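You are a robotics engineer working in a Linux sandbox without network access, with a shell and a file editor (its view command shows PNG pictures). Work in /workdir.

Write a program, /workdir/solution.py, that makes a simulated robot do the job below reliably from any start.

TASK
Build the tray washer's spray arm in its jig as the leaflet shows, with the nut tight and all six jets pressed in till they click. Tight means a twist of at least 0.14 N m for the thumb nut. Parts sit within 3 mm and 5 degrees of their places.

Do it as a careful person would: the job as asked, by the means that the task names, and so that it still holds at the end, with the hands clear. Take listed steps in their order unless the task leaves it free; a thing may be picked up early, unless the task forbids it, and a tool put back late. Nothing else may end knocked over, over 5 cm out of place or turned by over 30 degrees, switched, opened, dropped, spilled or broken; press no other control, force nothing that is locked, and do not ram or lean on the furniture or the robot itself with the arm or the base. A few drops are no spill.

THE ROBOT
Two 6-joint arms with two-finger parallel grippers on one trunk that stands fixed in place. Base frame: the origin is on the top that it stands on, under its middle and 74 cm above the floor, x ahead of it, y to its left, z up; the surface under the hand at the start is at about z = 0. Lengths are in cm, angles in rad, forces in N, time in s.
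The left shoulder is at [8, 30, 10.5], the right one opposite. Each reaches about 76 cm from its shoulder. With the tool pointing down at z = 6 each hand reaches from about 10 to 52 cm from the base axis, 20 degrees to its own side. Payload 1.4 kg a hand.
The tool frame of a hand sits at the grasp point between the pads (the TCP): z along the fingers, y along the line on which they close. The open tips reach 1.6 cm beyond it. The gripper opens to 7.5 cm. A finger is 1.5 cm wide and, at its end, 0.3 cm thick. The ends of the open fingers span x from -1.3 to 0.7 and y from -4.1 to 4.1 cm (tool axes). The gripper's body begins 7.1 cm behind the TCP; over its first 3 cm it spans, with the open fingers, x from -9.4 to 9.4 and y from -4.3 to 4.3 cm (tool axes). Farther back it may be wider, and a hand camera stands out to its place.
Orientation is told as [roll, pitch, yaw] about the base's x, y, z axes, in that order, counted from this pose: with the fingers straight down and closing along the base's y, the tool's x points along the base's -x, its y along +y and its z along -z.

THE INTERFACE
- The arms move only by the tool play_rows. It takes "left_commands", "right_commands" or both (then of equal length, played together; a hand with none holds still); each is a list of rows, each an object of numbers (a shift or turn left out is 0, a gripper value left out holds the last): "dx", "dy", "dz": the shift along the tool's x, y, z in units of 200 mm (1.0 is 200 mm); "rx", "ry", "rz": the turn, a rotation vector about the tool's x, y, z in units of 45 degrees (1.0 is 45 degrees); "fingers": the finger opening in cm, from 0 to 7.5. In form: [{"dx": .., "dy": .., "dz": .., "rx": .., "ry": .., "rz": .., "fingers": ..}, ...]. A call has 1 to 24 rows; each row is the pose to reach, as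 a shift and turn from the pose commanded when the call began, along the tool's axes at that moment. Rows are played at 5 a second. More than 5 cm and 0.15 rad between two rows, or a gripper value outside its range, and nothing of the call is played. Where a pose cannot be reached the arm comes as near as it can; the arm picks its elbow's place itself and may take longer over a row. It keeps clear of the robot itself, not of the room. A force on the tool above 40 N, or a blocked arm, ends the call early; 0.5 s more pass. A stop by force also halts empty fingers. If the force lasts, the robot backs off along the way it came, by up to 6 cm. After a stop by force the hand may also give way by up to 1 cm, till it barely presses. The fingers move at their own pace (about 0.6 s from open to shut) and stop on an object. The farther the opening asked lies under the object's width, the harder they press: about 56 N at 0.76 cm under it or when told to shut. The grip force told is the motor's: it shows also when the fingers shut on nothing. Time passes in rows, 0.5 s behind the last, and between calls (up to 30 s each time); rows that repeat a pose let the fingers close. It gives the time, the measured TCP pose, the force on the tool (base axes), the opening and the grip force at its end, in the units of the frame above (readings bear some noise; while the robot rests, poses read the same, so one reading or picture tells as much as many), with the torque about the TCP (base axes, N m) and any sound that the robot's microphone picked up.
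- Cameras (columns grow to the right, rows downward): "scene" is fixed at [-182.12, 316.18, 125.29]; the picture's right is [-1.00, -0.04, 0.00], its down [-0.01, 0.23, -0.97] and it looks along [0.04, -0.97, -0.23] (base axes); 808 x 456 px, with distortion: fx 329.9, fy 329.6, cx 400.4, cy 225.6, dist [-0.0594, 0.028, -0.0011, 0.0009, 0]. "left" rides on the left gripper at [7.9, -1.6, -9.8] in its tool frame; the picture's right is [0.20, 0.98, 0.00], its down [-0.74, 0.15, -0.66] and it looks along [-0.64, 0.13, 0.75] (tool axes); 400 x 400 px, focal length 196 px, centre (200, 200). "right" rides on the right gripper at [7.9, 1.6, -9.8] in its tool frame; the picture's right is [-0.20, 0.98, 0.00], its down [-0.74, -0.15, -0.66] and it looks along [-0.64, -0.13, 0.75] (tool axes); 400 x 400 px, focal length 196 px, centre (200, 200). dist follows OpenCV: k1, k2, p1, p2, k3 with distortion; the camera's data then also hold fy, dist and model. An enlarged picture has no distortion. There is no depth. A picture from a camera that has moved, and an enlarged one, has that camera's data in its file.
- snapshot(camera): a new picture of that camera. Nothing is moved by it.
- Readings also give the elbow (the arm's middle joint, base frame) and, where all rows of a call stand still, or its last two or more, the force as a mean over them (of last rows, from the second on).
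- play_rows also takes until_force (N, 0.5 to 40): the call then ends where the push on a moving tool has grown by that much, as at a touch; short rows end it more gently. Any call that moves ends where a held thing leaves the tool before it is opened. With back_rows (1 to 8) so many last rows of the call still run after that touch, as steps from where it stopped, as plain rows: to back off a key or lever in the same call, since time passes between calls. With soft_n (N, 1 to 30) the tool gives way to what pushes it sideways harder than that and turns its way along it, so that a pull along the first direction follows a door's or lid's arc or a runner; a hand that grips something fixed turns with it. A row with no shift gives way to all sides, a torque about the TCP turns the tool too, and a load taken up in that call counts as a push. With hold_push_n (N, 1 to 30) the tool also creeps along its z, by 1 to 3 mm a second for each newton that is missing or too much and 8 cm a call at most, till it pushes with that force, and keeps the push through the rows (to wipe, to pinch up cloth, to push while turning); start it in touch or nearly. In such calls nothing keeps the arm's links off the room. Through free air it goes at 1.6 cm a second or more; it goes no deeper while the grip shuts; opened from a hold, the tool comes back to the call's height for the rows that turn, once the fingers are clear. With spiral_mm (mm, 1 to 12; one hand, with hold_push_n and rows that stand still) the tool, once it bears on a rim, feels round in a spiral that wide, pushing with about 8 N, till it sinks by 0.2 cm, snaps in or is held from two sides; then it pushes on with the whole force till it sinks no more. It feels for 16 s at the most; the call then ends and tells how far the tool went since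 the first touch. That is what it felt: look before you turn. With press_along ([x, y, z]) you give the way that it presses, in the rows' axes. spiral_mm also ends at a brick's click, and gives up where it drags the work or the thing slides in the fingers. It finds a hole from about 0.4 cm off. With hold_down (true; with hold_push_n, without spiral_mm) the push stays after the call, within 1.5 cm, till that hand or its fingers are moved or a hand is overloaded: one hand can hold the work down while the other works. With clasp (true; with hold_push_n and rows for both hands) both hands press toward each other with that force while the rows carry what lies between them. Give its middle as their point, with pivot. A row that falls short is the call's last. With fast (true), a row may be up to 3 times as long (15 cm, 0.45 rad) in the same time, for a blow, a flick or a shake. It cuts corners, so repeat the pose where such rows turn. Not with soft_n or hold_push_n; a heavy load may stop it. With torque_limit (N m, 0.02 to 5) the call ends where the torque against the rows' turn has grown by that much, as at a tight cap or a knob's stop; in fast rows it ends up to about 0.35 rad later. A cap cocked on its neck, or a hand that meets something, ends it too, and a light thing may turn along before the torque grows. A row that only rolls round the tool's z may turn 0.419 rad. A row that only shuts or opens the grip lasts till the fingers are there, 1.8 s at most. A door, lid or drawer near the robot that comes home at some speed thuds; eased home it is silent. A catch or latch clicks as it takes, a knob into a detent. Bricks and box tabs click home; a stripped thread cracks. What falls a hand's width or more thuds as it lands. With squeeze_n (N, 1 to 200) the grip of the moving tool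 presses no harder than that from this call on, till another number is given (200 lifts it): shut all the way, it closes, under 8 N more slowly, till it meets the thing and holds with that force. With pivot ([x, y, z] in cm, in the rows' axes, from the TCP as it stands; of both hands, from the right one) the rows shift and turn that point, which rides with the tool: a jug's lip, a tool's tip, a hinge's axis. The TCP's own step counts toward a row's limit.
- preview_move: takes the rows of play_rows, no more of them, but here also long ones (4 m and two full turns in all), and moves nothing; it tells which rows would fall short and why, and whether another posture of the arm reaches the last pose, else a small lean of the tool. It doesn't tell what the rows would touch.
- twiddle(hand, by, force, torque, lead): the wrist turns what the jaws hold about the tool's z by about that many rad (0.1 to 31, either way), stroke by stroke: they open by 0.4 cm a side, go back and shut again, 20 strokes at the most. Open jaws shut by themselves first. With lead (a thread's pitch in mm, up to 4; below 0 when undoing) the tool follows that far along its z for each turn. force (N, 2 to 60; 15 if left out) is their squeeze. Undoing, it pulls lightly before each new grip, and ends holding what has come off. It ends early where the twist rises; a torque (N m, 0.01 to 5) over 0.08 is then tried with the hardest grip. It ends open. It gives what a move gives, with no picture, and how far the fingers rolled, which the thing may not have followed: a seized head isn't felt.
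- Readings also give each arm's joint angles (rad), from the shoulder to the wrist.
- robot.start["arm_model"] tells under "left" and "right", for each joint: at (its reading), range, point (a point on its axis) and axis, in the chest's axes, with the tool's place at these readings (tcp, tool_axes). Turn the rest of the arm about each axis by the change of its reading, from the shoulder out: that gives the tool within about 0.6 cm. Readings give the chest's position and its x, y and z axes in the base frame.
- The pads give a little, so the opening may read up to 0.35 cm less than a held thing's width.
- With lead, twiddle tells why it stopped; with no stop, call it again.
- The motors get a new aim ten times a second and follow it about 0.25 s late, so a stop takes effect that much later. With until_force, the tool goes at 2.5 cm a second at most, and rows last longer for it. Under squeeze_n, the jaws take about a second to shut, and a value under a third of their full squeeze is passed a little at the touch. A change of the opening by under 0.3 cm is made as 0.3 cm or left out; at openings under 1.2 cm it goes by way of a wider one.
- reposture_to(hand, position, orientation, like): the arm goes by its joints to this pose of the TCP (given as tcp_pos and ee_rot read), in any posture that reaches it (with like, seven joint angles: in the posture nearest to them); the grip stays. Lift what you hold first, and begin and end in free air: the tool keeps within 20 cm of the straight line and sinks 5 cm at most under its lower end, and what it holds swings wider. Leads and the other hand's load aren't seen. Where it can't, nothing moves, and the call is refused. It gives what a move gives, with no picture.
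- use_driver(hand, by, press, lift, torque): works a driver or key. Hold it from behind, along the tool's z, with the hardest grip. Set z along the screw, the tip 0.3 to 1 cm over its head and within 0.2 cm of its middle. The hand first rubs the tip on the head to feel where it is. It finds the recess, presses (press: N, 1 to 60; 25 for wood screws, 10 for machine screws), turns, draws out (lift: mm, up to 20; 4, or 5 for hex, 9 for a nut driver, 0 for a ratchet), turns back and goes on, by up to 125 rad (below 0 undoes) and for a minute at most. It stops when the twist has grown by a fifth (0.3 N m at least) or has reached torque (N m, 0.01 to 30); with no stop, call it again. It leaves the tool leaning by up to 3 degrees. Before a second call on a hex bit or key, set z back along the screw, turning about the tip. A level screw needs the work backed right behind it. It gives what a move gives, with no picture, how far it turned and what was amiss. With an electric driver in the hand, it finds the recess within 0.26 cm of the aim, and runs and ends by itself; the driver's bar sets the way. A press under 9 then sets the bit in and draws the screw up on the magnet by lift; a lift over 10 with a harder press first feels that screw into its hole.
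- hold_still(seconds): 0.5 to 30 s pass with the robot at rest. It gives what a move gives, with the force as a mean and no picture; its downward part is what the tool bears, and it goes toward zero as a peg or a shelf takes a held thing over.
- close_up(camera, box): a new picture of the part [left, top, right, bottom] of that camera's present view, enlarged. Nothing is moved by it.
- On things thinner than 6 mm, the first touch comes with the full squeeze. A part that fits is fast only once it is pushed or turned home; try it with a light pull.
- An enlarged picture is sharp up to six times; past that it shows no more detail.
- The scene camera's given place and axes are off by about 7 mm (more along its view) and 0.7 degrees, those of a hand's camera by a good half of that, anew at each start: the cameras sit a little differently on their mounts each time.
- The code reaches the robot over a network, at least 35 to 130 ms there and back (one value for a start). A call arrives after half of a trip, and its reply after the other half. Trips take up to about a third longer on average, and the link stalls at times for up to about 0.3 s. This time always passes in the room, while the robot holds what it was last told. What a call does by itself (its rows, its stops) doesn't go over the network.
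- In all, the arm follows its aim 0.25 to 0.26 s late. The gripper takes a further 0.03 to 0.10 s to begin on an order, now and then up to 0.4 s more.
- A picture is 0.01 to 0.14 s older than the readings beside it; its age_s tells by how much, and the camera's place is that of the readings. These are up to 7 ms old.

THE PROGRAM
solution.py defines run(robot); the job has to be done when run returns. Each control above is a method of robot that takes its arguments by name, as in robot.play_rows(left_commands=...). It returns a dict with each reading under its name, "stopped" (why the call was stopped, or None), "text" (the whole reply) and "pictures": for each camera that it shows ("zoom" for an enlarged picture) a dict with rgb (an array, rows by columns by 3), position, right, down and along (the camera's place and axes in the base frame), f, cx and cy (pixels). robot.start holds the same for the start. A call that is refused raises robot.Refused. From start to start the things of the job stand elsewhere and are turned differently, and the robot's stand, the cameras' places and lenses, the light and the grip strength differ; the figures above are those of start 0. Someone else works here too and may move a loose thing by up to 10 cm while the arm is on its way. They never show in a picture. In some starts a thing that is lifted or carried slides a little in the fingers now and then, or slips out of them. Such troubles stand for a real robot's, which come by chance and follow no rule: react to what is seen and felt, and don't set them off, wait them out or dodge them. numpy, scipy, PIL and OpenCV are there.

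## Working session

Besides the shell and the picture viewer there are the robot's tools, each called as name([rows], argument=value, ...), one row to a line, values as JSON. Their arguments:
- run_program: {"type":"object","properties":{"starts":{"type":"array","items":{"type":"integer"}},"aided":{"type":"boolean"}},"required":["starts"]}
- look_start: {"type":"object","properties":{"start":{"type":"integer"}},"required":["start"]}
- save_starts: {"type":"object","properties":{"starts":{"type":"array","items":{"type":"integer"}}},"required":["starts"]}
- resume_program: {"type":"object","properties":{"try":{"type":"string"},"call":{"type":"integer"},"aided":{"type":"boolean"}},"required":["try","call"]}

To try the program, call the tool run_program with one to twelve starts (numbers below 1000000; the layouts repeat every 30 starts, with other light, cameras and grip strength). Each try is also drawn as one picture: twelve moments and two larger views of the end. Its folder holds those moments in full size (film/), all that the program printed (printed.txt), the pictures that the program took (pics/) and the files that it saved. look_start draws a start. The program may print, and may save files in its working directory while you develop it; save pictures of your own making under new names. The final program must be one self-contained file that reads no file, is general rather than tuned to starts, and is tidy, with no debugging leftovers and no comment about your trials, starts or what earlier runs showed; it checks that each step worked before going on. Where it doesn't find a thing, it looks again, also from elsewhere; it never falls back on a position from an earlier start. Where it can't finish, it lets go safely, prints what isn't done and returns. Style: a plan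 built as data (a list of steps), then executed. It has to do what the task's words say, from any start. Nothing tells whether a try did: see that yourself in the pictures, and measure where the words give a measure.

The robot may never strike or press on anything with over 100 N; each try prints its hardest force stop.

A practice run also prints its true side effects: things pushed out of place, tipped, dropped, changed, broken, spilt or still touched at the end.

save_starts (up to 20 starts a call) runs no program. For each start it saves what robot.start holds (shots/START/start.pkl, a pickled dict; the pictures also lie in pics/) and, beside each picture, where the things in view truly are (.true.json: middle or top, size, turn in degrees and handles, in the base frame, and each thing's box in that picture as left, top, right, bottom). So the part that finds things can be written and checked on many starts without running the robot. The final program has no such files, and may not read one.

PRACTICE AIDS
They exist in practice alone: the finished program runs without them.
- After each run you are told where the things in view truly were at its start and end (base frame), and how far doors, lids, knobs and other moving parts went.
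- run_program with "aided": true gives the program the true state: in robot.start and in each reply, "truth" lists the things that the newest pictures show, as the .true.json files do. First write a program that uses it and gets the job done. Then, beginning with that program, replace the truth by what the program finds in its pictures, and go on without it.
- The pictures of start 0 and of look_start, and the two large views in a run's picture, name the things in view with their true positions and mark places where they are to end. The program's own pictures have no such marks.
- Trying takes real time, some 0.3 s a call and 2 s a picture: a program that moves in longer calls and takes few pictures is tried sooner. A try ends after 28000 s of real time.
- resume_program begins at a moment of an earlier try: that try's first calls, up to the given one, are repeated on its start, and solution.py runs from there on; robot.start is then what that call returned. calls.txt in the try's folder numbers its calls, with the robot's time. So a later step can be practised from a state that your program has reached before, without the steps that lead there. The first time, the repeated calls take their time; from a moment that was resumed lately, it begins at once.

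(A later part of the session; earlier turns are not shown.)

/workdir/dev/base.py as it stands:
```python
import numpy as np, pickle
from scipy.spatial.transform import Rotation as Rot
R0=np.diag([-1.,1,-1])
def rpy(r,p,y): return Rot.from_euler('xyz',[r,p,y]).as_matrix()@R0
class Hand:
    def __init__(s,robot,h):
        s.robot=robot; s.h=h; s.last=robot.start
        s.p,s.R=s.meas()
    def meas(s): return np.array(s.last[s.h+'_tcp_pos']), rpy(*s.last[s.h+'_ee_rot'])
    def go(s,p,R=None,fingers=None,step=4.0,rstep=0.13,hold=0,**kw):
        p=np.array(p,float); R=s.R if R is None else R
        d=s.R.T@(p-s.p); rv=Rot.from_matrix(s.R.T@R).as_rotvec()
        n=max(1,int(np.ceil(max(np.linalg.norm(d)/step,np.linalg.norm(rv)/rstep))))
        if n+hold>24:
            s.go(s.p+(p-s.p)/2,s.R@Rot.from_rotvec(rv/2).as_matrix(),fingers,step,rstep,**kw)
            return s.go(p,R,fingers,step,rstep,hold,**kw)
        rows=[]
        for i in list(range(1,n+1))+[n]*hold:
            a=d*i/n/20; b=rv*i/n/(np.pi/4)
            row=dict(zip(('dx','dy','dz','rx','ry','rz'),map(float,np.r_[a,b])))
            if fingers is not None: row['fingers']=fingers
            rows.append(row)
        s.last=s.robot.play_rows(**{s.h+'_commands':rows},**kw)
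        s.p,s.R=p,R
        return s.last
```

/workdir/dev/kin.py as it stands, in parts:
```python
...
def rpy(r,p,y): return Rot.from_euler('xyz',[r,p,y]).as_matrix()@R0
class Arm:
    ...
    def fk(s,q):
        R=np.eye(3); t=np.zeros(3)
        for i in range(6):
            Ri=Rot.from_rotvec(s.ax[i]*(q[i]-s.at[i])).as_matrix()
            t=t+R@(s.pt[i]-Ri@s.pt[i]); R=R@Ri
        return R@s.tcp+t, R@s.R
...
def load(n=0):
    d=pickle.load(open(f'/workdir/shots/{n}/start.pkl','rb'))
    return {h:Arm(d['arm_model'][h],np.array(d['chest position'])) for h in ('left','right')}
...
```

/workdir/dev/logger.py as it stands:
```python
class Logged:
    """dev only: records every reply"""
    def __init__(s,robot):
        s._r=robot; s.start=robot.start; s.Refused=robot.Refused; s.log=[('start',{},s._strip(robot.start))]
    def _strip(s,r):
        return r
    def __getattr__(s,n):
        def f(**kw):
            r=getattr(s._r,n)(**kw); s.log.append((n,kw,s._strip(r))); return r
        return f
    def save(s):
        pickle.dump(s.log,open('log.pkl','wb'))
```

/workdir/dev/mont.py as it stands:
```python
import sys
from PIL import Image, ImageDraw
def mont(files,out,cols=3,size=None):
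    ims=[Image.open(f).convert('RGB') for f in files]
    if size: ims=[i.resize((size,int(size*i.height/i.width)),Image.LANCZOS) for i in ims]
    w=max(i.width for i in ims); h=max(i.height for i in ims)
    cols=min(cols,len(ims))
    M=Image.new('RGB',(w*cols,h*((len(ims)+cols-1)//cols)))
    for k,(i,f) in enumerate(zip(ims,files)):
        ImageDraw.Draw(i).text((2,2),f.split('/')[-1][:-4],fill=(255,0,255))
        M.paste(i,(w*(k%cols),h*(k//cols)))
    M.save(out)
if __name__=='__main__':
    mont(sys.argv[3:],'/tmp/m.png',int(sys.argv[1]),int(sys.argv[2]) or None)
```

View /tmp/m.png

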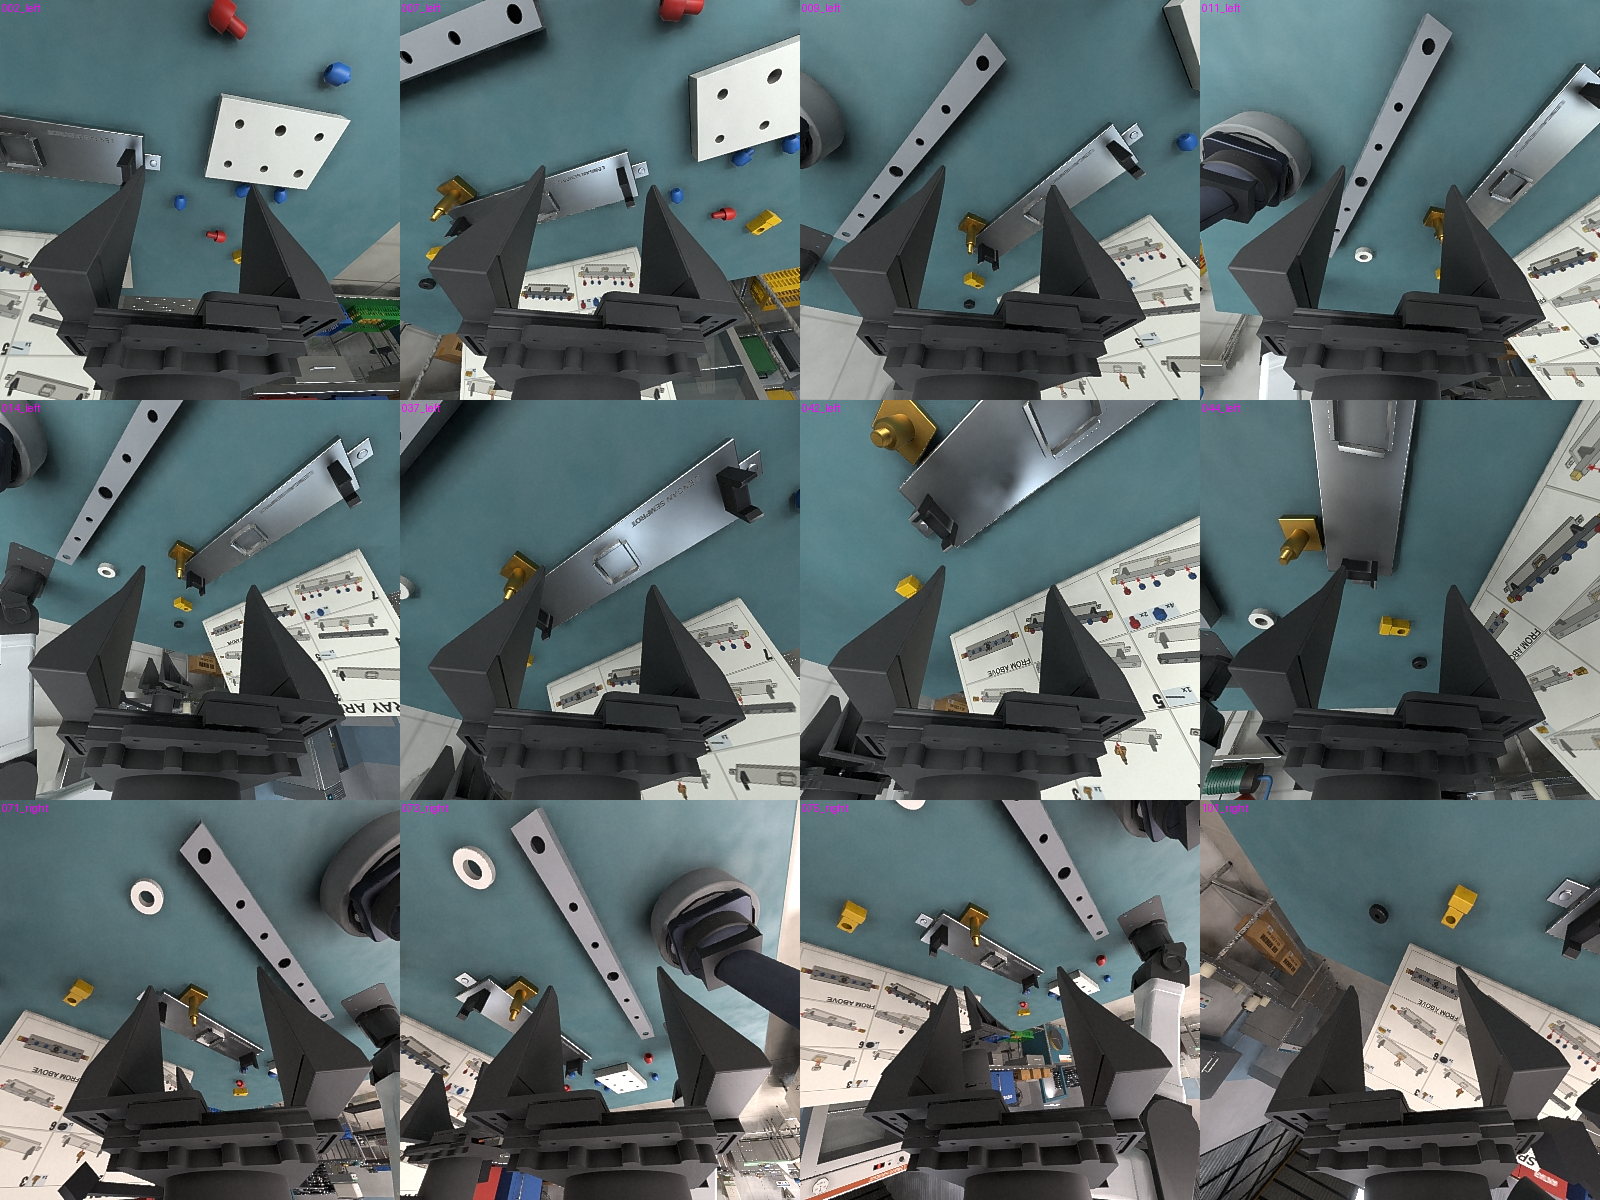

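```bash
cd /workdir; cat > dev/errfit.py <<'EOF'
import sys,pickle; sys.path.insert(0,'/workdir/dev')
from kin import *
np.set_printoptions(precision=2,suppress=True,linewidth=200)
def corners(t):
    s=np.array(t['size'])/2
    if t['tilt']>45: s=s[[2,1,0]]
    C=np.array([[a,b,c] for a in(-1,1) for b in(-1,1) for c in(-1,1)])*s
    return Rot.from_euler('z',t['yaw'],degrees=True).apply(C)+t['centre']
def data(run,h):
    log=pickle.load(open(run+'/log.pkl','rb')); out=[]; last=log[0][2]
    for n,kw,r in log:
        if h+'_tcp_pos' in r: last=r
        if n=='snapshot' and kw['camera']==h:
            c=r['pictures'][h]; obs=[]
            for t in r['truth']:
                b=t.get('box')
                if isinstance(b,dict): b=b.get(h)
                if b and min(b)>0 and max(b)<400 and t['name']!='leaflet': obs.append((corners(t),np.array(b,float),t['name']))
            out.append((c,obs,last))
    return log,out
if __name__=='__main__':
    log=pickle.load(open(sys.argv[1]+'/log.pkl','rb'))
    print(log[2][2].keys()); print(log[2][2]['truth'][:4])
EOF
python3 dev/errfit.py runs/006_start0; ls runs/006_start0/pics | head -8
```

```text
dict_keys(['stopped', 'text', 'taken', 'truth', 'pictures'])
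[{'name': 'spray tube', 'centre': [11.8, 1.8, 1.3], 'size': [36.0, 2.6, 2.6], 'yaw': 87.0, 'tilt': 0, 'foot_top_z': [0.0, 2.6]}, {'name': 'end stopper', 'centre': [51.2, 44.3, 1.0], 'size': [4.8, 2.6, 1.9], 'yaw': 132.0, 'tilt': 0, 'foot_top_z': [0.0, 1.9]}, {'name': 'end stopper', 'centre': [38.3, -16.0, 1.0], 'size': [4.8, 2.6, 1.9], 'yaw': 174.0, 'tilt': 0, 'foot_top_z': [0.0, 1.9]}, {'name': 'thumb nut', 'centre': [44.9, -27.0, 0.8], 'size': [3.0, 3.0, 1.6], 'yaw': 40.0, 'tilt': 0, 'foot_top_z': [0.0, 1.6]}]
000_left.json
000_left.png
000_right.json
000_right.png
000_scene.json
000_scene.png
002_left.json
002_left.png
```

```bash
cd /workdir; cat > dev/errfit.py <<'EOF'
import sys,pickle,cv2; sys.path.insert(0,'/workdir/dev')
from kin import *
np.set_printoptions(precision=2,suppress=True,linewidth=200)
def masks(rgb):
    hsv=cv2.cvtColor(rgb,cv2.COLOR_RGB2HSV).astype(int); H,S,V=hsv[...,0],hsv[...,1],hsv[...,2]
    return {'blue jet':(H>103)&(H<120)&(S>130)&(V>40),'red jet':((H<8)|(H>170))&(S>120)&(V>40),'end stopper':(H>14)&(H<30)&(S>130)&(V>60)}
def camRT(c): return np.array([c['right'],c['down'],c['along']]).T,np.array(c['position'])
def data(run,h):
    log=pickle.load(open(run+'/log.pkl','rb')); out=[]; last=log[0][2]
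    for n,kw,r in log:
        if h+'_tcp_pos' in r: last=r
        if n=='snapshot' and kw['camera']==h:
            c=r['pictures'][h]; obs=[]; M=masks(c['rgb']); Rc,tc=camRT(c)
            for t in r['truth']:
                if t['name'] not in M: continue
                d=Rc.T@(np.array(t['centre'])-tc)
                if d[2]<5: continue
                uv=200+196.3*d[:2]/d[2]
                n_,lab,st,cen=cv2.connectedComponentsWithStats(M[t['name']].astype(np.uint8))
                ex=(196.3/d[2])**2*(8 if 'stop' in t['name'] else 3.5)
                ok=[i for i in range(1,n_) if 0.55*ex<st[i,4]<2.2*ex and st[i,0]>0 and st[i,1]>0 and st[i,0]+st[i,2]<400 and np.linalg.norm(cen[i]-uv)<32]
                if len(ok)==1: obs.append((np.array(t['centre']),cen[ok[0]]+0.5))
            out.append((c,obs,last))
    return log,out
if __name__=='__main__':
  for run in sys.argv[1:]:
   for h in ('left','right'):
    log,D=data(run,h)
    A=Arm(log[0][2]['arm_model'][h],np.array(log[0][2]['chest position']))
    idx=[0,1,3,4,5,6]
    def res(x,mode):
        o=[]
        for c,obs,last in D:
            q=np.array(last[h+'_joint angles'])[idx]
            p0,R0_=A.fk(q); Rc,tc=camRT(c); Rm=R0_.T@Rc; tm=R0_.T@(tc-p0)
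            p,R=A.fk(q+x[:6]*(1 if 'j' in mode else 0))
            Rm=Rm@Rot.from_rotvec(x[6:9]).as_matrix(); tm=tm+x[9:12]
            Rt=R@Rm; tt=p+R@tm
            for P,uv in obs:
                d=Rt.T@(P-tt); o+=list(200+196.3*d[:2]/d[2]-uv)
        return np.r_[o,x[:6]/0.05,x[6:9]/0.008,x[9:12]/0.5]
    r=least_squares(res,np.zeros(12),args=('j',),loss='soft_l1',f_scale=1.5)
    e0=np.abs(res(np.zeros(12),'j')[:-12]); e=np.abs(r.fun[:-12])
    print(run,h,len(e)//2,'before',np.median(e0),'after',np.median(e),np.percentile(e,90),'joint deg',np.degrees(r.x[:6]),'cam deg',np.degrees(r.x[6:9]),'cam cm',r.x[9:])
    E=[]
    for c,obs,last in D:
        q=np.array(last[h+'_joint angles'])[idx]; p0,R0_=A.fk(q); p,R=A.fk(q+r.x[:6])
        E.append(np.r_[p0-last[h+'_tcp_pos'],np.degrees(Rot.from_matrix(R0_@rpy(*last[h+'_ee_rot']).T).as_rotvec()),p-p0,np.degrees(Rot.from_matrix(R@R0_.T).as_rotvec())])
    print(np.array(E)[[0,3,6,10,12,17]])
EOF
python3 dev/errfit.py runs/006_start0 runs/006_start5
```

```text
runs/006_start0 left 63 before 6.641945209815553 after 0.9683316802258943 4.642636565655053 joint deg [ 0.53  2.63 -2.38  2.53  2.45 -1.45] cam deg [-0.4  -0.25 -0.09] cam cm [ 0.31 -0.25 -0.3 ]
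[[-0.01  0.04  0.02  0.01 -0.03  0.    0.07  0.64  0.24  2.43  2.79 -2.05]
 [-0.    0.03  0.03 -0.02 -0.03 -0.11  0.57  0.29  0.25  3.67 -0.54 -2.04]
 [ 0.03  0.02  0.04 -0.08 -0.06  0.09  0.33  0.53  0.07  3.8   1.13 -1.11]
 [-0.    0.01  0.03 -0.02  0.07  0.    0.37  0.34 -0.04  3.39  1.51 -2.05]
 [ 0.01 -0.    0.03  0.02 -0.06  0.06 -0.04  0.49 -0.38  2.84  2.38 -2.05]
 [ 0.    0.05  0.01  0.01  0.03  0.    0.12  0.5  -0.84  3.83  0.09 -1.72]]
runs/006_start0 right 44 before 14.485755574833995 after 0.6099375137710012 4.681882018848369 joint deg [ 1.54 -2.44  3.7  -7.   -0.22  1.35] cam deg [-1.57  0.69  1.22] cam cm [ 0.47 -0.95  0.55]
[[ 0.01 -0.   -0.01 -0.01 -0.02  0.05  1.34  0.75 -0.99  0.39 -5.74  0.2 ]
 [ 0.01  0.05  0.03  0.14 -0.03 -0.06  0.11  1.53 -1.02  5.03 -2.78  0.2 ]
 [ 0.01  0.04  0.01 -0.05  0.02 -0.04  0.94  1.42 -0.34  3.46 -4.65  0.37]
 [ 0.01  0.02  0.03  0.04 -0.07 -0.01  0.8   1.4  -0.46  2.77 -5.04  0.19]
 [ 0.01  0.03 -0.02 -0.05 -0.02  0.05  1.13  1.13 -0.4   1.29 -5.61  0.19]
 [-0.02 -0.01  0.03 -0.08  0.02 -0.01  0.44  1.6  -0.7   4.63 -4.58  0.45]]
runs/006_start5 left 92 before 5.082764922571187 after 0.8801537958949979 2.3383588472759276 joint deg [-0.31 -0.52  1.81 -2.22 -2.74 -2.85] cam deg [-0.22 -0.06 -0.08] cam cm [ 0.28  0.24 -0.26]
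[[ 0.03  0.01 -0.03  0.01 -0.08  0.01  0.19 -0.47 -0.65 -2.72 -0.99 -2.57]
 [-0.01 -0.    0.   -0.02 -0.03  0.01 -0.29 -0.42 -0.65 -2.32  1.76 -2.55]
 [-0.01  0.01 -0.    0.04  0.01  0.    0.1  -0.58 -0.52 -1.84 -0.09 -3.33]
 [ 0.   -0.02  0.05 -0.07 -0.15  0.07  0.09 -0.68 -0.73 -2.89  0.25 -2.56]
 [-0.02  0.03 -0.   -0.01  0.04  0.12 -0.1  -0.55 -0.34 -2.85 -0.55 -2.56]
 [-0.04  0.01  0.02 -0.07  0.03 -0.05  0.01 -0.52 -0.41 -2.39  1.06 -2.82]]
runs/006_start5 right 50 before 2.1365777692582455 after 0.6186356390683159 2.4110439130343706 joint deg [ 0.79  1.38 -2.73  1.59  1.45 -0.16] cam deg [-0.97  0.18  0.2 ] cam cm [ 0.52 -0.15  0.59]
[[-0.    0.03  0.05 -0.01 -0.04 -0.    0.47 -0.15  0.67 -1.45  0.23  0.95]
 [-0.01  0.03  0.01  0.01  0.05 -0.06  0.39  0.32  0.67 -0.99 -1.09  0.96]
 [ 0.    0.    0.02 -0.05 -0.   -0.01  0.31  0.03  0.72 -1.36 -0.48  0.45]
 [ 0.01 -0.03 -0.01 -0.13 -0.05 -0.    0.51  0.23  0.61 -1.41 -0.4   0.97]
 [ 0.03  0.02  0.02  0.04 -0.08 -0.06  0.41  0.06  0.39 -1.47 -0.01  0.96]
 [-0.04 -0.    0.04  0.04  0.06  0.11  0.43  0.38  0.7  -1.29 -0.75  0.87]]
```

```bash
cd /workdir; cat dev/base.py dev/logger.py dev/kin.py | sed '/^def load(n=0)/,$d' > solution.py; cat >> solution.py <<'EOF'
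CAL={'left':([0.53,2.63,-2.38,2.53,2.45,-1.45],[-0.4,-0.25,-0.09],[0.31,-0.25,-0.3]),'right':([1.54,-2.44,3.7,-7.,-0.22,1.35],[-1.57,0.69,1.22],[0.47,-0.95,0.55])}
def camRT(c): return np.array([c['right'],c['down'],c['along']]).T,np.array(c['position'])
def run(robot):
    robot=Logged(robot)
    Hs={h:Hand(robot,h) for h in ('left','right')}
    As={h:Arm(robot.start['arm_model'][h],np.array(robot.start['chest position'])) for h in Hs}
    def cam(h):
        A=As[h]; idx=[0,1,3,4,5,6]
        q=np.array(robot.start[h+'_joint angles'])[idx]; p0,R0_=A.fk(q); Rc,tc=camRT(robot.start['pictures'][h]); Rm=R0_.T@Rc; tm=R0_.T@(tc-p0)
        q=np.array(Hs[h].last[h+'_joint angles'])[idx]; p,R=A.fk(q+np.radians(CAL[h][0]))
        return R@Rm@Rot.from_rotvec(np.radians(CAL[h][1])).as_matrix(), p+R@(tm+CAL[h][2])
    def zoom(h,P,size):
        Rc,tc=cam(h); d=Rc.T@(np.array(P)-tc); uv=200+196.3*d[:2]/d[2]; s=max(66,196.3*size/d[2])
        x,y=np.clip(uv-s/2,0,400-s)
        robot.close_up(camera=h,box=[int(x),int(y),int(x)+int(s),int(y)+int(s)])
    def view(h,P,yaw,z,back,pitch,size,more=()):
        P=np.array(P,float)
        p=P-back*np.array([np.cos(yaw),np.sin(yaw),0]); p[2]=z
        H=Hs[h]
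        H.go([H.p[0],H.p[1],max(H.p[2],12)])
        H.go([p[0],p[1],max(z,12)],rpy(0,pitch,yaw))
        H.go(p,hold=4)
        robot.snapshot(camera=h)
        zoom(h,P,size)
        for Q,s in more: zoom(h,Q,s)
    try:
        h='left'
        view(h,[38.9,29.6,1],0,5,2,0,5)
        view(h,[38.9,29.6,1],-1.5,5,2,0,5)
        view(h,[45.9,37,1],0,5,2,0,5)
        view(h,[45.9,37,1],1.2,5,2,0,5)
        view(h,[51.2,44.3,1],0.75,5,2,-0.2,7)
        view(h,[51.2,44.3,1],-0.8,5,2,-0.2,7)
        view(h,[51.2,44.3,1],0.75,4,7,-0.7,7)
        view(h,[27.5,40,2.4],0,12,2,0,18)
        view(h,[33,22.5,3],0,10,2,0,10)
        view(h,[33,22.5,3],-1.57,10,2,0,10)
        view(h,[33,22.5,3],-1.2,8,8,-0.6,10,[([33,10,2],10),([33,-2,3],10),([26.3,-1.5,3.4],10)])
        view(h,[33,10,2],-0.2,9,2,0,8)
        view(h,[33,10,2],-1.57,9,2,0,8)
        view(h,[12.7,19.8,1.3],-2.2,8,2,0,8)
        Hs[h].go([22,30,14],rpy(0,0,0))
        h='right'
        view(h,[26.3,-1.5,3.4],1.2,12,4,0,9)
        view(h,[26.3,-1.5,3.4],1.2,9,9,-0.8,9)
        view(h,[18.1,-15.9,.6],0.8,6,2,0,5)
        view(h,[10.9,-16.2,1.3],1.5,6,6,-0.2,6,[([11.8,1.8,2.6],6)])
        view(h,[44.9,-27,.8],0,6,2,0,5)
        view(h,[44.9,-27,.8],0,5,7,-0.7,5)
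        view(h,[38.3,-16,1],0,5,7,-0.7,7)
        view(h,[33,-2.5,3],1.0,10,6,-0.5,10,[([33,10,2],10)])
    finally:
        robot.save()
EOF
```

```text
(no output)
```

run_program(starts=[0], aided=true)

```text
start 0: the program ran to its end; ended at 106 s after 116 calls; force stops 0; side effects: none; picture: runs/007_start0/film.png
truly, at the start (base frame, cm): spray tube middle [11.8, 1.8, 1.3], turned 87.0 degrees; end stopper middle [51.2, 44.3, 1.0], turned 132.0 degrees; end stopper middle [38.3, -16.0, 1.0], turned 174.0 degrees; thumb nut middle [44.9, -27.0, 0.8], turned 40.0 degrees; blue jet middle [38.9, 29.6, 1.0], turned -179.0 degrees; blue jet middle [35.2, 45.2, 1.0], turned -163.0 degrees; blue jet middle [34.9, 39.1, 1.0], turned -56.0 degrees; red jet middle [45.9, 37.0, 1.1], turned -100.0 degrees; jet holder middle [27.5, 40.0, 1.2], turned -90.0 degrees; leaflet middle [59.7, -0.3, 13.3], turned -91.0 degrees
truly, at the end (base frame, cm): brass axle middle [26.3, -1.5, 3.4], turned 7.0 degrees; spray tube middle [11.8, 1.8, 1.3], turned 87.0 degrees; end stopper middle [51.2, 44.3, 1.0], turned 132.0 degrees; end stopper middle [38.3, -16.0, 1.0], turned 174.0 degrees; thumb nut middle [44.9, -27.0, 0.8], turned 40.0 degrees; blue jet middle [38.9, 29.6, 1.0], turned -179.0 degrees; blue jet middle [35.2, 45.2, 1.0], turned -163.0 degrees; blue jet middle [34.9, 39.1, 1.0], turned -56.0 degrees; red jet middle [45.9, 37.0, 1.1], turned -100.0 degrees; leaflet middle [59.7, -0.3, 13.3], turned -91.0 degrees; jet holder middle [27.5, 40.0, 1.2], turned -90.0 degrees
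```

```bash
cd /workdir; python3 dev/mont.py 5 320 $(ls runs/007_start0/pics/*zoom.png | head -15); cp /tmp/m.png /tmp/m1.png;  python3 dev/mont.py 4 400 $(ls runs/007_start0/pics/*zoom.png | tail -12)
```

```text
(no output)
```

View /tmp/m1.png

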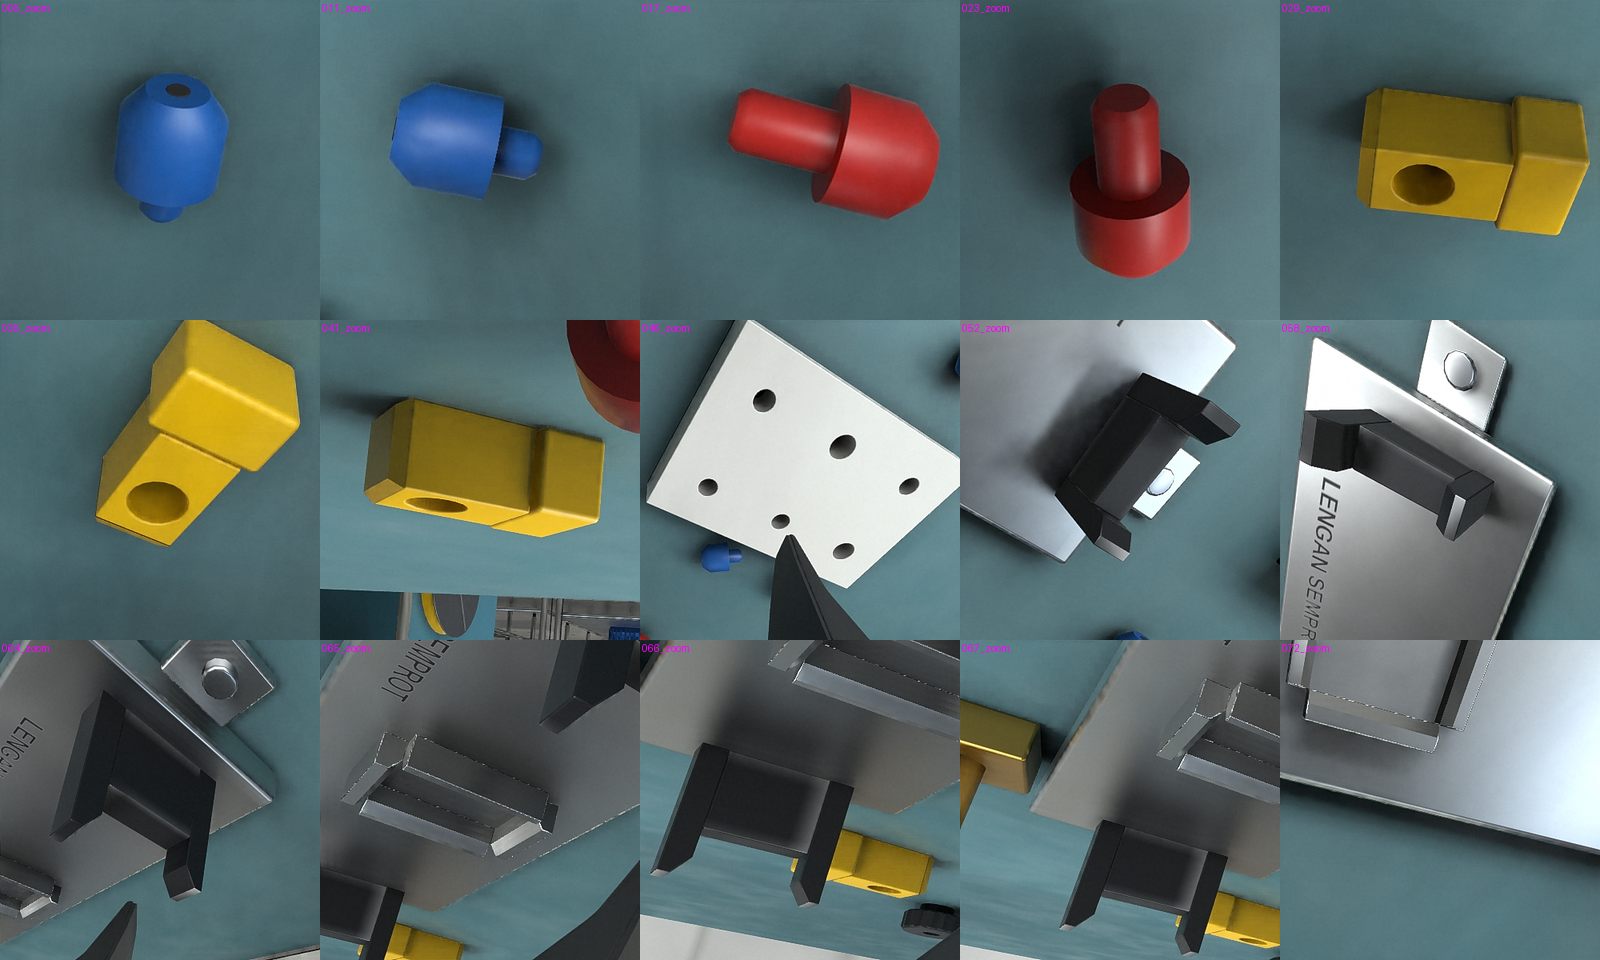

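View /tmp/m.png

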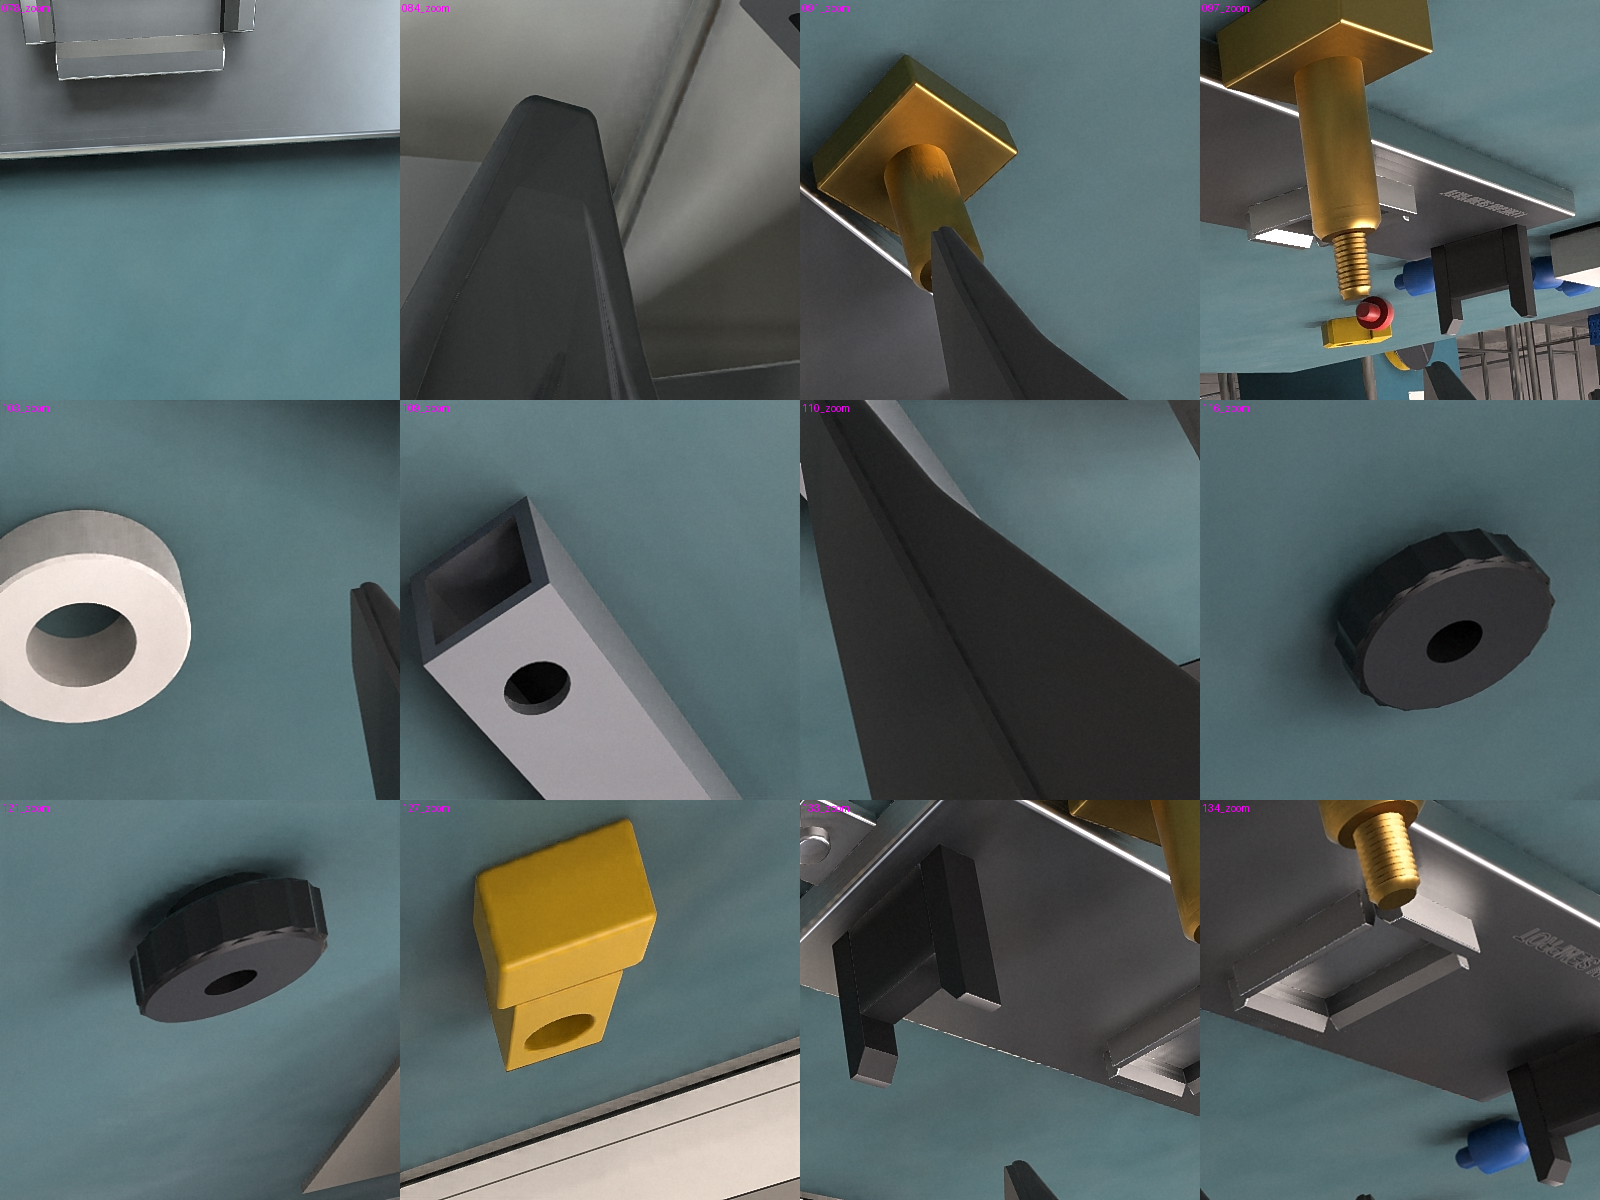

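```bash
cd /workdir; cat dev/base.py dev/logger.py > solution.py; cat >> solution.py <<'EOF'
np.set_printoptions(precision=2,suppress=True,linewidth=200)
def run(robot):
    robot=Logged(robot)
    L=Hand(robot,'left'); R=Hand(robot,'right')
    def err(H):
        p,Rm=H.meas(); return np.r_[(p-H.p)*10,np.degrees(Rot.from_matrix(Rm@H.R.T).as_rotvec())]
    try:
        L.go([30,16,18],rpy(0,-0.7,-1.57),hold=2)
        for yaw in (0,1.57,-0.8):
            R.go([30,-12,12],rpy(0,0,yaw),hold=2)
            robot.close_up(camera='left',box=[120,90,280,250])
        L.go([30,16,18],rpy(0,-0.35,-1.57),hold=2)
        for yaw in (0,1.57,-0.8):
            R.go([30,-12,8],rpy(0,0,yaw),hold=2)
            robot.close_up(camera='left',box=[120,140,280,300])
        R.go([28,-30,10],rpy(0,0,0),hold=2)
        for g in (7.5,5,2.5,0):
            R.go(R.p,fingers=g,hold=4); print(g,R.last['right_finger_gap'],R.last['right_finger_force'])
            robot.snapshot(camera='right'); robot.close_up(camera='right',box=[130,140,290,300])
        print('rest',err(R))
        for ax in (0,1,2):
            for d in (.1,.1,.1,.1,.1,-.1,-.1,-.1,-.1,-.1,-.1,1,-1,3,-3):
                R.go(R.p+np.eye(3)[ax]*d); print(ax,d,err(R),R.last['right_force'],R.last['clock'])
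        for i in range(3):
            R.last=robot.hold_still(seconds=1); print(err(R))
    finally:
        robot.save()
EOF
```

```text
(no output)
```

run_program(starts=[30], aided=true)

```text
start 30: the program ran to its end; ended at 79 s after 75 calls; force stops 0; side effects: none; picture: runs/008_start30/film.png
truly, at the start (base frame, cm): brass axle middle [26.3, -1.5, 3.4], turned 7.0 degrees; bearing ring middle [18.1, -15.9, 0.6], turned -141.0 degrees; spray tube middle [11.8, 1.8, 1.3], turned 87.0 degrees; end stopper middle [51.2, 44.3, 1.0], turned 132.0 degrees; end stopper middle [38.3, -16.0, 1.0], turned 174.0 degrees; thumb nut middle [44.9, -27.0, 0.8], turned 40.0 degrees; blue jet middle [38.9, 29.6, 1.0], turned -179.0 degrees; blue jet middle [35.2, 45.2, 1.0], turned -163.0 degrees; blue jet middle [34.9, 39.1, 1.0], turned -56.0 degrees; red jet middle [16.6, 31.7, 1.1], turned 68.0 degrees; red jet middle [45.9, 37.0, 1.1], turned -100.0 degrees; jet holder middle [27.5, 40.0, 1.2], turned -90.0 degrees; leaflet middle [59.7, -0.3, 13.3], turned -91.0 degrees
truly, at the end (base frame, cm): brass axle middle [26.3, -1.5, 3.4], turned 7.0 degrees; bearing ring middle [18.1, -15.9, 0.6], turned -141.0 degrees; spray tube middle [11.8, 1.8, 1.3], turned 87.0 degrees; end stopper middle [51.2, 44.3, 1.0], turned 132.0 degrees; end stopper middle [38.3, -16.0, 1.0], turned 174.0 degrees; thumb nut middle [44.9, -27.0, 0.8], turned 40.0 degrees; blue jet middle [38.9, 29.6, 1.0], turned -179.0 degrees; blue jet middle [35.2, 45.2, 1.0], turned -163.0 degrees; blue jet middle [34.9, 39.1, 1.0], turned -56.0 degrees; red jet middle [16.6, 31.7, 1.1], turned 68.0 degrees; red jet middle [45.9, 37.0, 1.1], turned -100.0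 degrees; jet holder middle [27.5, 40.0, 1.2], turned -90.0 degrees; leaflet middle [59.7, -0.3, 13.3], turned -91.0 degrees
.1] 44.7
0 -0.1 [ 0.9   0.7   0.2  -0.23 -0.11  0.11] [4.6, 0.0, 1.6] 45.5
0 -0.1 [ 0.7   0.1   0.1  -0.23 -0.11  0.11] [0.9, 0.5, 0.0] 46.2
0 1 [-4.    0.    0.   -0.17  0.23  0.11] [-3.1, -0.2, -2.1] 47.0
0 -1 [-0.3  -0.3  -0.1  -0.17 -0.11 -0.  ] [1.2, 0.5, 1.3] 47.8
0 3 [-5.8  -0.2  -0.2  -0.17  0.4   0.12] [-2.9, -0.4, -1.2] 48.6
0 -3 [ 2.5  -0.5   1.2  -0.23 -0.4  -0.  ] [2.2, 0.8, 1.1] 49.4
1 0.1 [ 1.4  -1.3   1.2  -0.17 -0.29  0.11] [0.5, 0.6, 0.8] 50.3
1 0.1 [ 0.9  -1.2   0.8  -0.17 -0.17  0.11] [-0.2, -0.9, 1.5] 51.1
1 0.1 [ 0.9  -0.9   0.9  -0.17 -0.17  0.23] [-1.1, -0.4, -0.7] 51.9
1 0.1 [ 0.9  -1.4   1.   -0.17 -0.17  0.23] [0.0, -1.6, -0.3] 52.9
1 0.1 [ 0.8  -0.6   0.7  -0.17 -0.17  0.11] [-0.7, -1.5, 0.1] 53.7
1 -0.1 [ 0.5   0.1   0.2  -0.17 -0.17  0.11] [1.2, -0.8, 2.0] 54.5
1 -0.1 [ 0.6   0.8   0.4  -0.17 -0.17 -0.  ] [1.6, -0.4, 0.0] 55.3
1 -0.1 [ 0.1   0.4  -0.3  -0.17  0.   -0.11] [-0.6, 1.5, 0.1] 56.1
1 -0.1 [ 0.1   1.3  -0.3  -0.17  0.   -0.11] [1.7, 1.0, -0.1] 56.9
1 -0.1 [ 0.    1.3  -0.5  -0.17  0.   -0.11] [0.7, 0.7, 0.3] 57.7
1 -0.1 [-0.3   1.   -0.3  -0.17  0.   -0.11] [0.9, 0.5, -0.5] 58.5
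1 1 [ 0.    0.1  -0.2  -0.11 -0.    0.11] [-0.1, 0.2, -0.7] 59.2
1 -1 [ 0.    1.6  -0.2  -0.23  0.    0.  ] [1.5, 2.1, -1.3] 60.0
1 3 [ 0.4   1.4   0.9   0.   -0.17  0.23] [-0.2, -1.3, 0.1] 60.8
1 -3 [ 1.9   2.3   0.4  -0.17 -0.23 -0.11] [3.9, 1.5, 0.8] 61.6
2 0.1 [ 1.9   2.1  -0.7  -0.17 -0.23 -0.11] [1.7, 0.3, 1.0] 62.6
2 0.1 [ 1.7   2.   -1.5  -0.17 -0.11 -0.11] [0.4, 0.4, -0.7] 63.4
2 0.1 [ 1.2   2.1  -2.   -0.17  0.   -0.06] [-0.9, 0.4, -1.6] 64.2
2 0.1 [ 0.2   1.6  -2.4  -0.17  0.11  0.11] [-1.5, -0.1, -2.1] 64.9
2 0.1 [ 0.2   0.8  -1.5  -0.17  0.11  0.  ] [0.3, 0.4, -0.7] 65.8
2 -0.1 [ 0.2   0.5  -0.6  -0.17  0.11  0.  ] [1.0, -0.1, 0.2] 66.5
2 -0.1 [ 0.6   0.3   0.4  -0.17  0.    0.  ] [-1.0, 0.5, 0.7] 67.3
2 -0.1 [ 0.6   0.8   0.6  -0.17  0.    0.  ] [0.9, 0.5, 0.9] 68.1
2 -0.1 [ 0.6   0.4   0.1  -0.17  0.    0.  ] [0.3, 0.6, 1.2] 68.9
2 -0.1 [ 0.5   0.    0.9  -0.17  0.    0.  ] [1.6, -0.5, 0.9] 69.7
2 -0.1 [ 0.5   0.2   1.6  -0.17  0.    0.  ] [2.5, 0.7, 0.5] 70.5
2 1 [ 0.1   0.7  -1.8  -0.17  0.11  0.17] [0.9, -0.8, -1.4] 71.3
2 -1 [ 0.9   1.1   2.7  -0.17 -0.11  0.23] [3.1, -0.1, 2.0] 72.1
2 3 [-0.1   0.2  -1.6  -0.23  0.11  0.  ] [-2.4, -0.4, -1.7] 72.8
2 -3 [-0.6   0.    2.5  -0.23 -0.23 -0.  ] [2.7, 0.8, 2.1] 73.7
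[-0.5   0.2   1.8  -0.23 -0.23 -0.  ]
[-0.5   0.2   1.8  -0.23 -0.23 -0.  ]
[-0.6   0.2   1.7  -0.23 -0.23 -0.  ]
```

```bash
cd /workdir; head -22 runs/008_start30/printed.txt; python3 dev/mont.py 5 320 $(ls runs/008_start30/pics/*zoom.png)
```

```text
7.5 7.5 0.1
5 5.01 0.1
2.5 2.5 0.1
0 0.0 42.8
rest [ 0.3   1.1   1.   -0.17 -0.23 -0.  ]
0 0.1 [-0.6   1.1   1.   -0.17 -0.23 -0.  ] [-0.3, 0.3, 0.6] 38.3
0 0.1 [-1.2   0.6   0.8  -0.17 -0.11 -0.  ] [-1.1, 0.1, -0.3] 39.1
0 0.1 [-1.3   1.    0.   -0.17  0.11  0.11] [0.5, 0.1, 0.4] 39.9
0 0.1 [-1.6   0.2  -0.1  -0.17  0.17  0.  ] [-0.7, 1.6, -0.2] 40.7
0 0.1 [-1.3   0.6   0.4  -0.17 -0.    0.11] [-1.6, -0.1, -0.2] 41.5
0 -0.1 [-0.3   0.7   0.4  -0.17 -0.    0.11] [-1.2, 0.0, 0.6] 42.3
0 -0.1 [ 0.2   0.5   0.2  -0.17 -0.    0.11] [1.7, 0.5, 0.9] 43.1
0 -0.1 [ 1.2   0.3   0.2  -0.17  0.    0.  ] [1.1, -0.5, 0.4] 43.9
0 -0.1 [ 0.4   0.3   0.2  -0.17  0.    0.  ] [0.8, 0.7, -0.1] 44.7
0 -0.1 [ 0.9   0.7   0.2  -0.23 -0.11  0.11] [4.6, 0.0, 1.6] 45.5
0 -0.1 [ 0.7   0.1   0.1  -0.23 -0.11  0.11] [0.9, 0.5, 0.0] 46.2
0 1 [-4.    0.    0.   -0.17  0.23  0.11] [-3.1, -0.2, -2.1] 47.0
0 -1 [-0.3  -0.3  -0.1  -0.17 -0.11 -0.  ] [1.2, 0.5, 1.3] 47.8
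0 3 [-5.8  -0.2  -0.2  -0.17  0.4   0.12] [-2.9, -0.4, -1.2] 48.6
0 -3 [ 2.5  -0.5   1.2  -0.23 -0.4  -0.  ] [2.2, 0.8, 1.1] 49.4
1 0.1 [ 1.4  -1.3   1.2  -0.17 -0.29  0.11] [0.5, 0.6, 0.8] 50.3
1 0.1 [ 0.9  -1.2   0.8  -0.17 -0.17  0.11] [-0.2, -0.9, 1.5] 51.1
```

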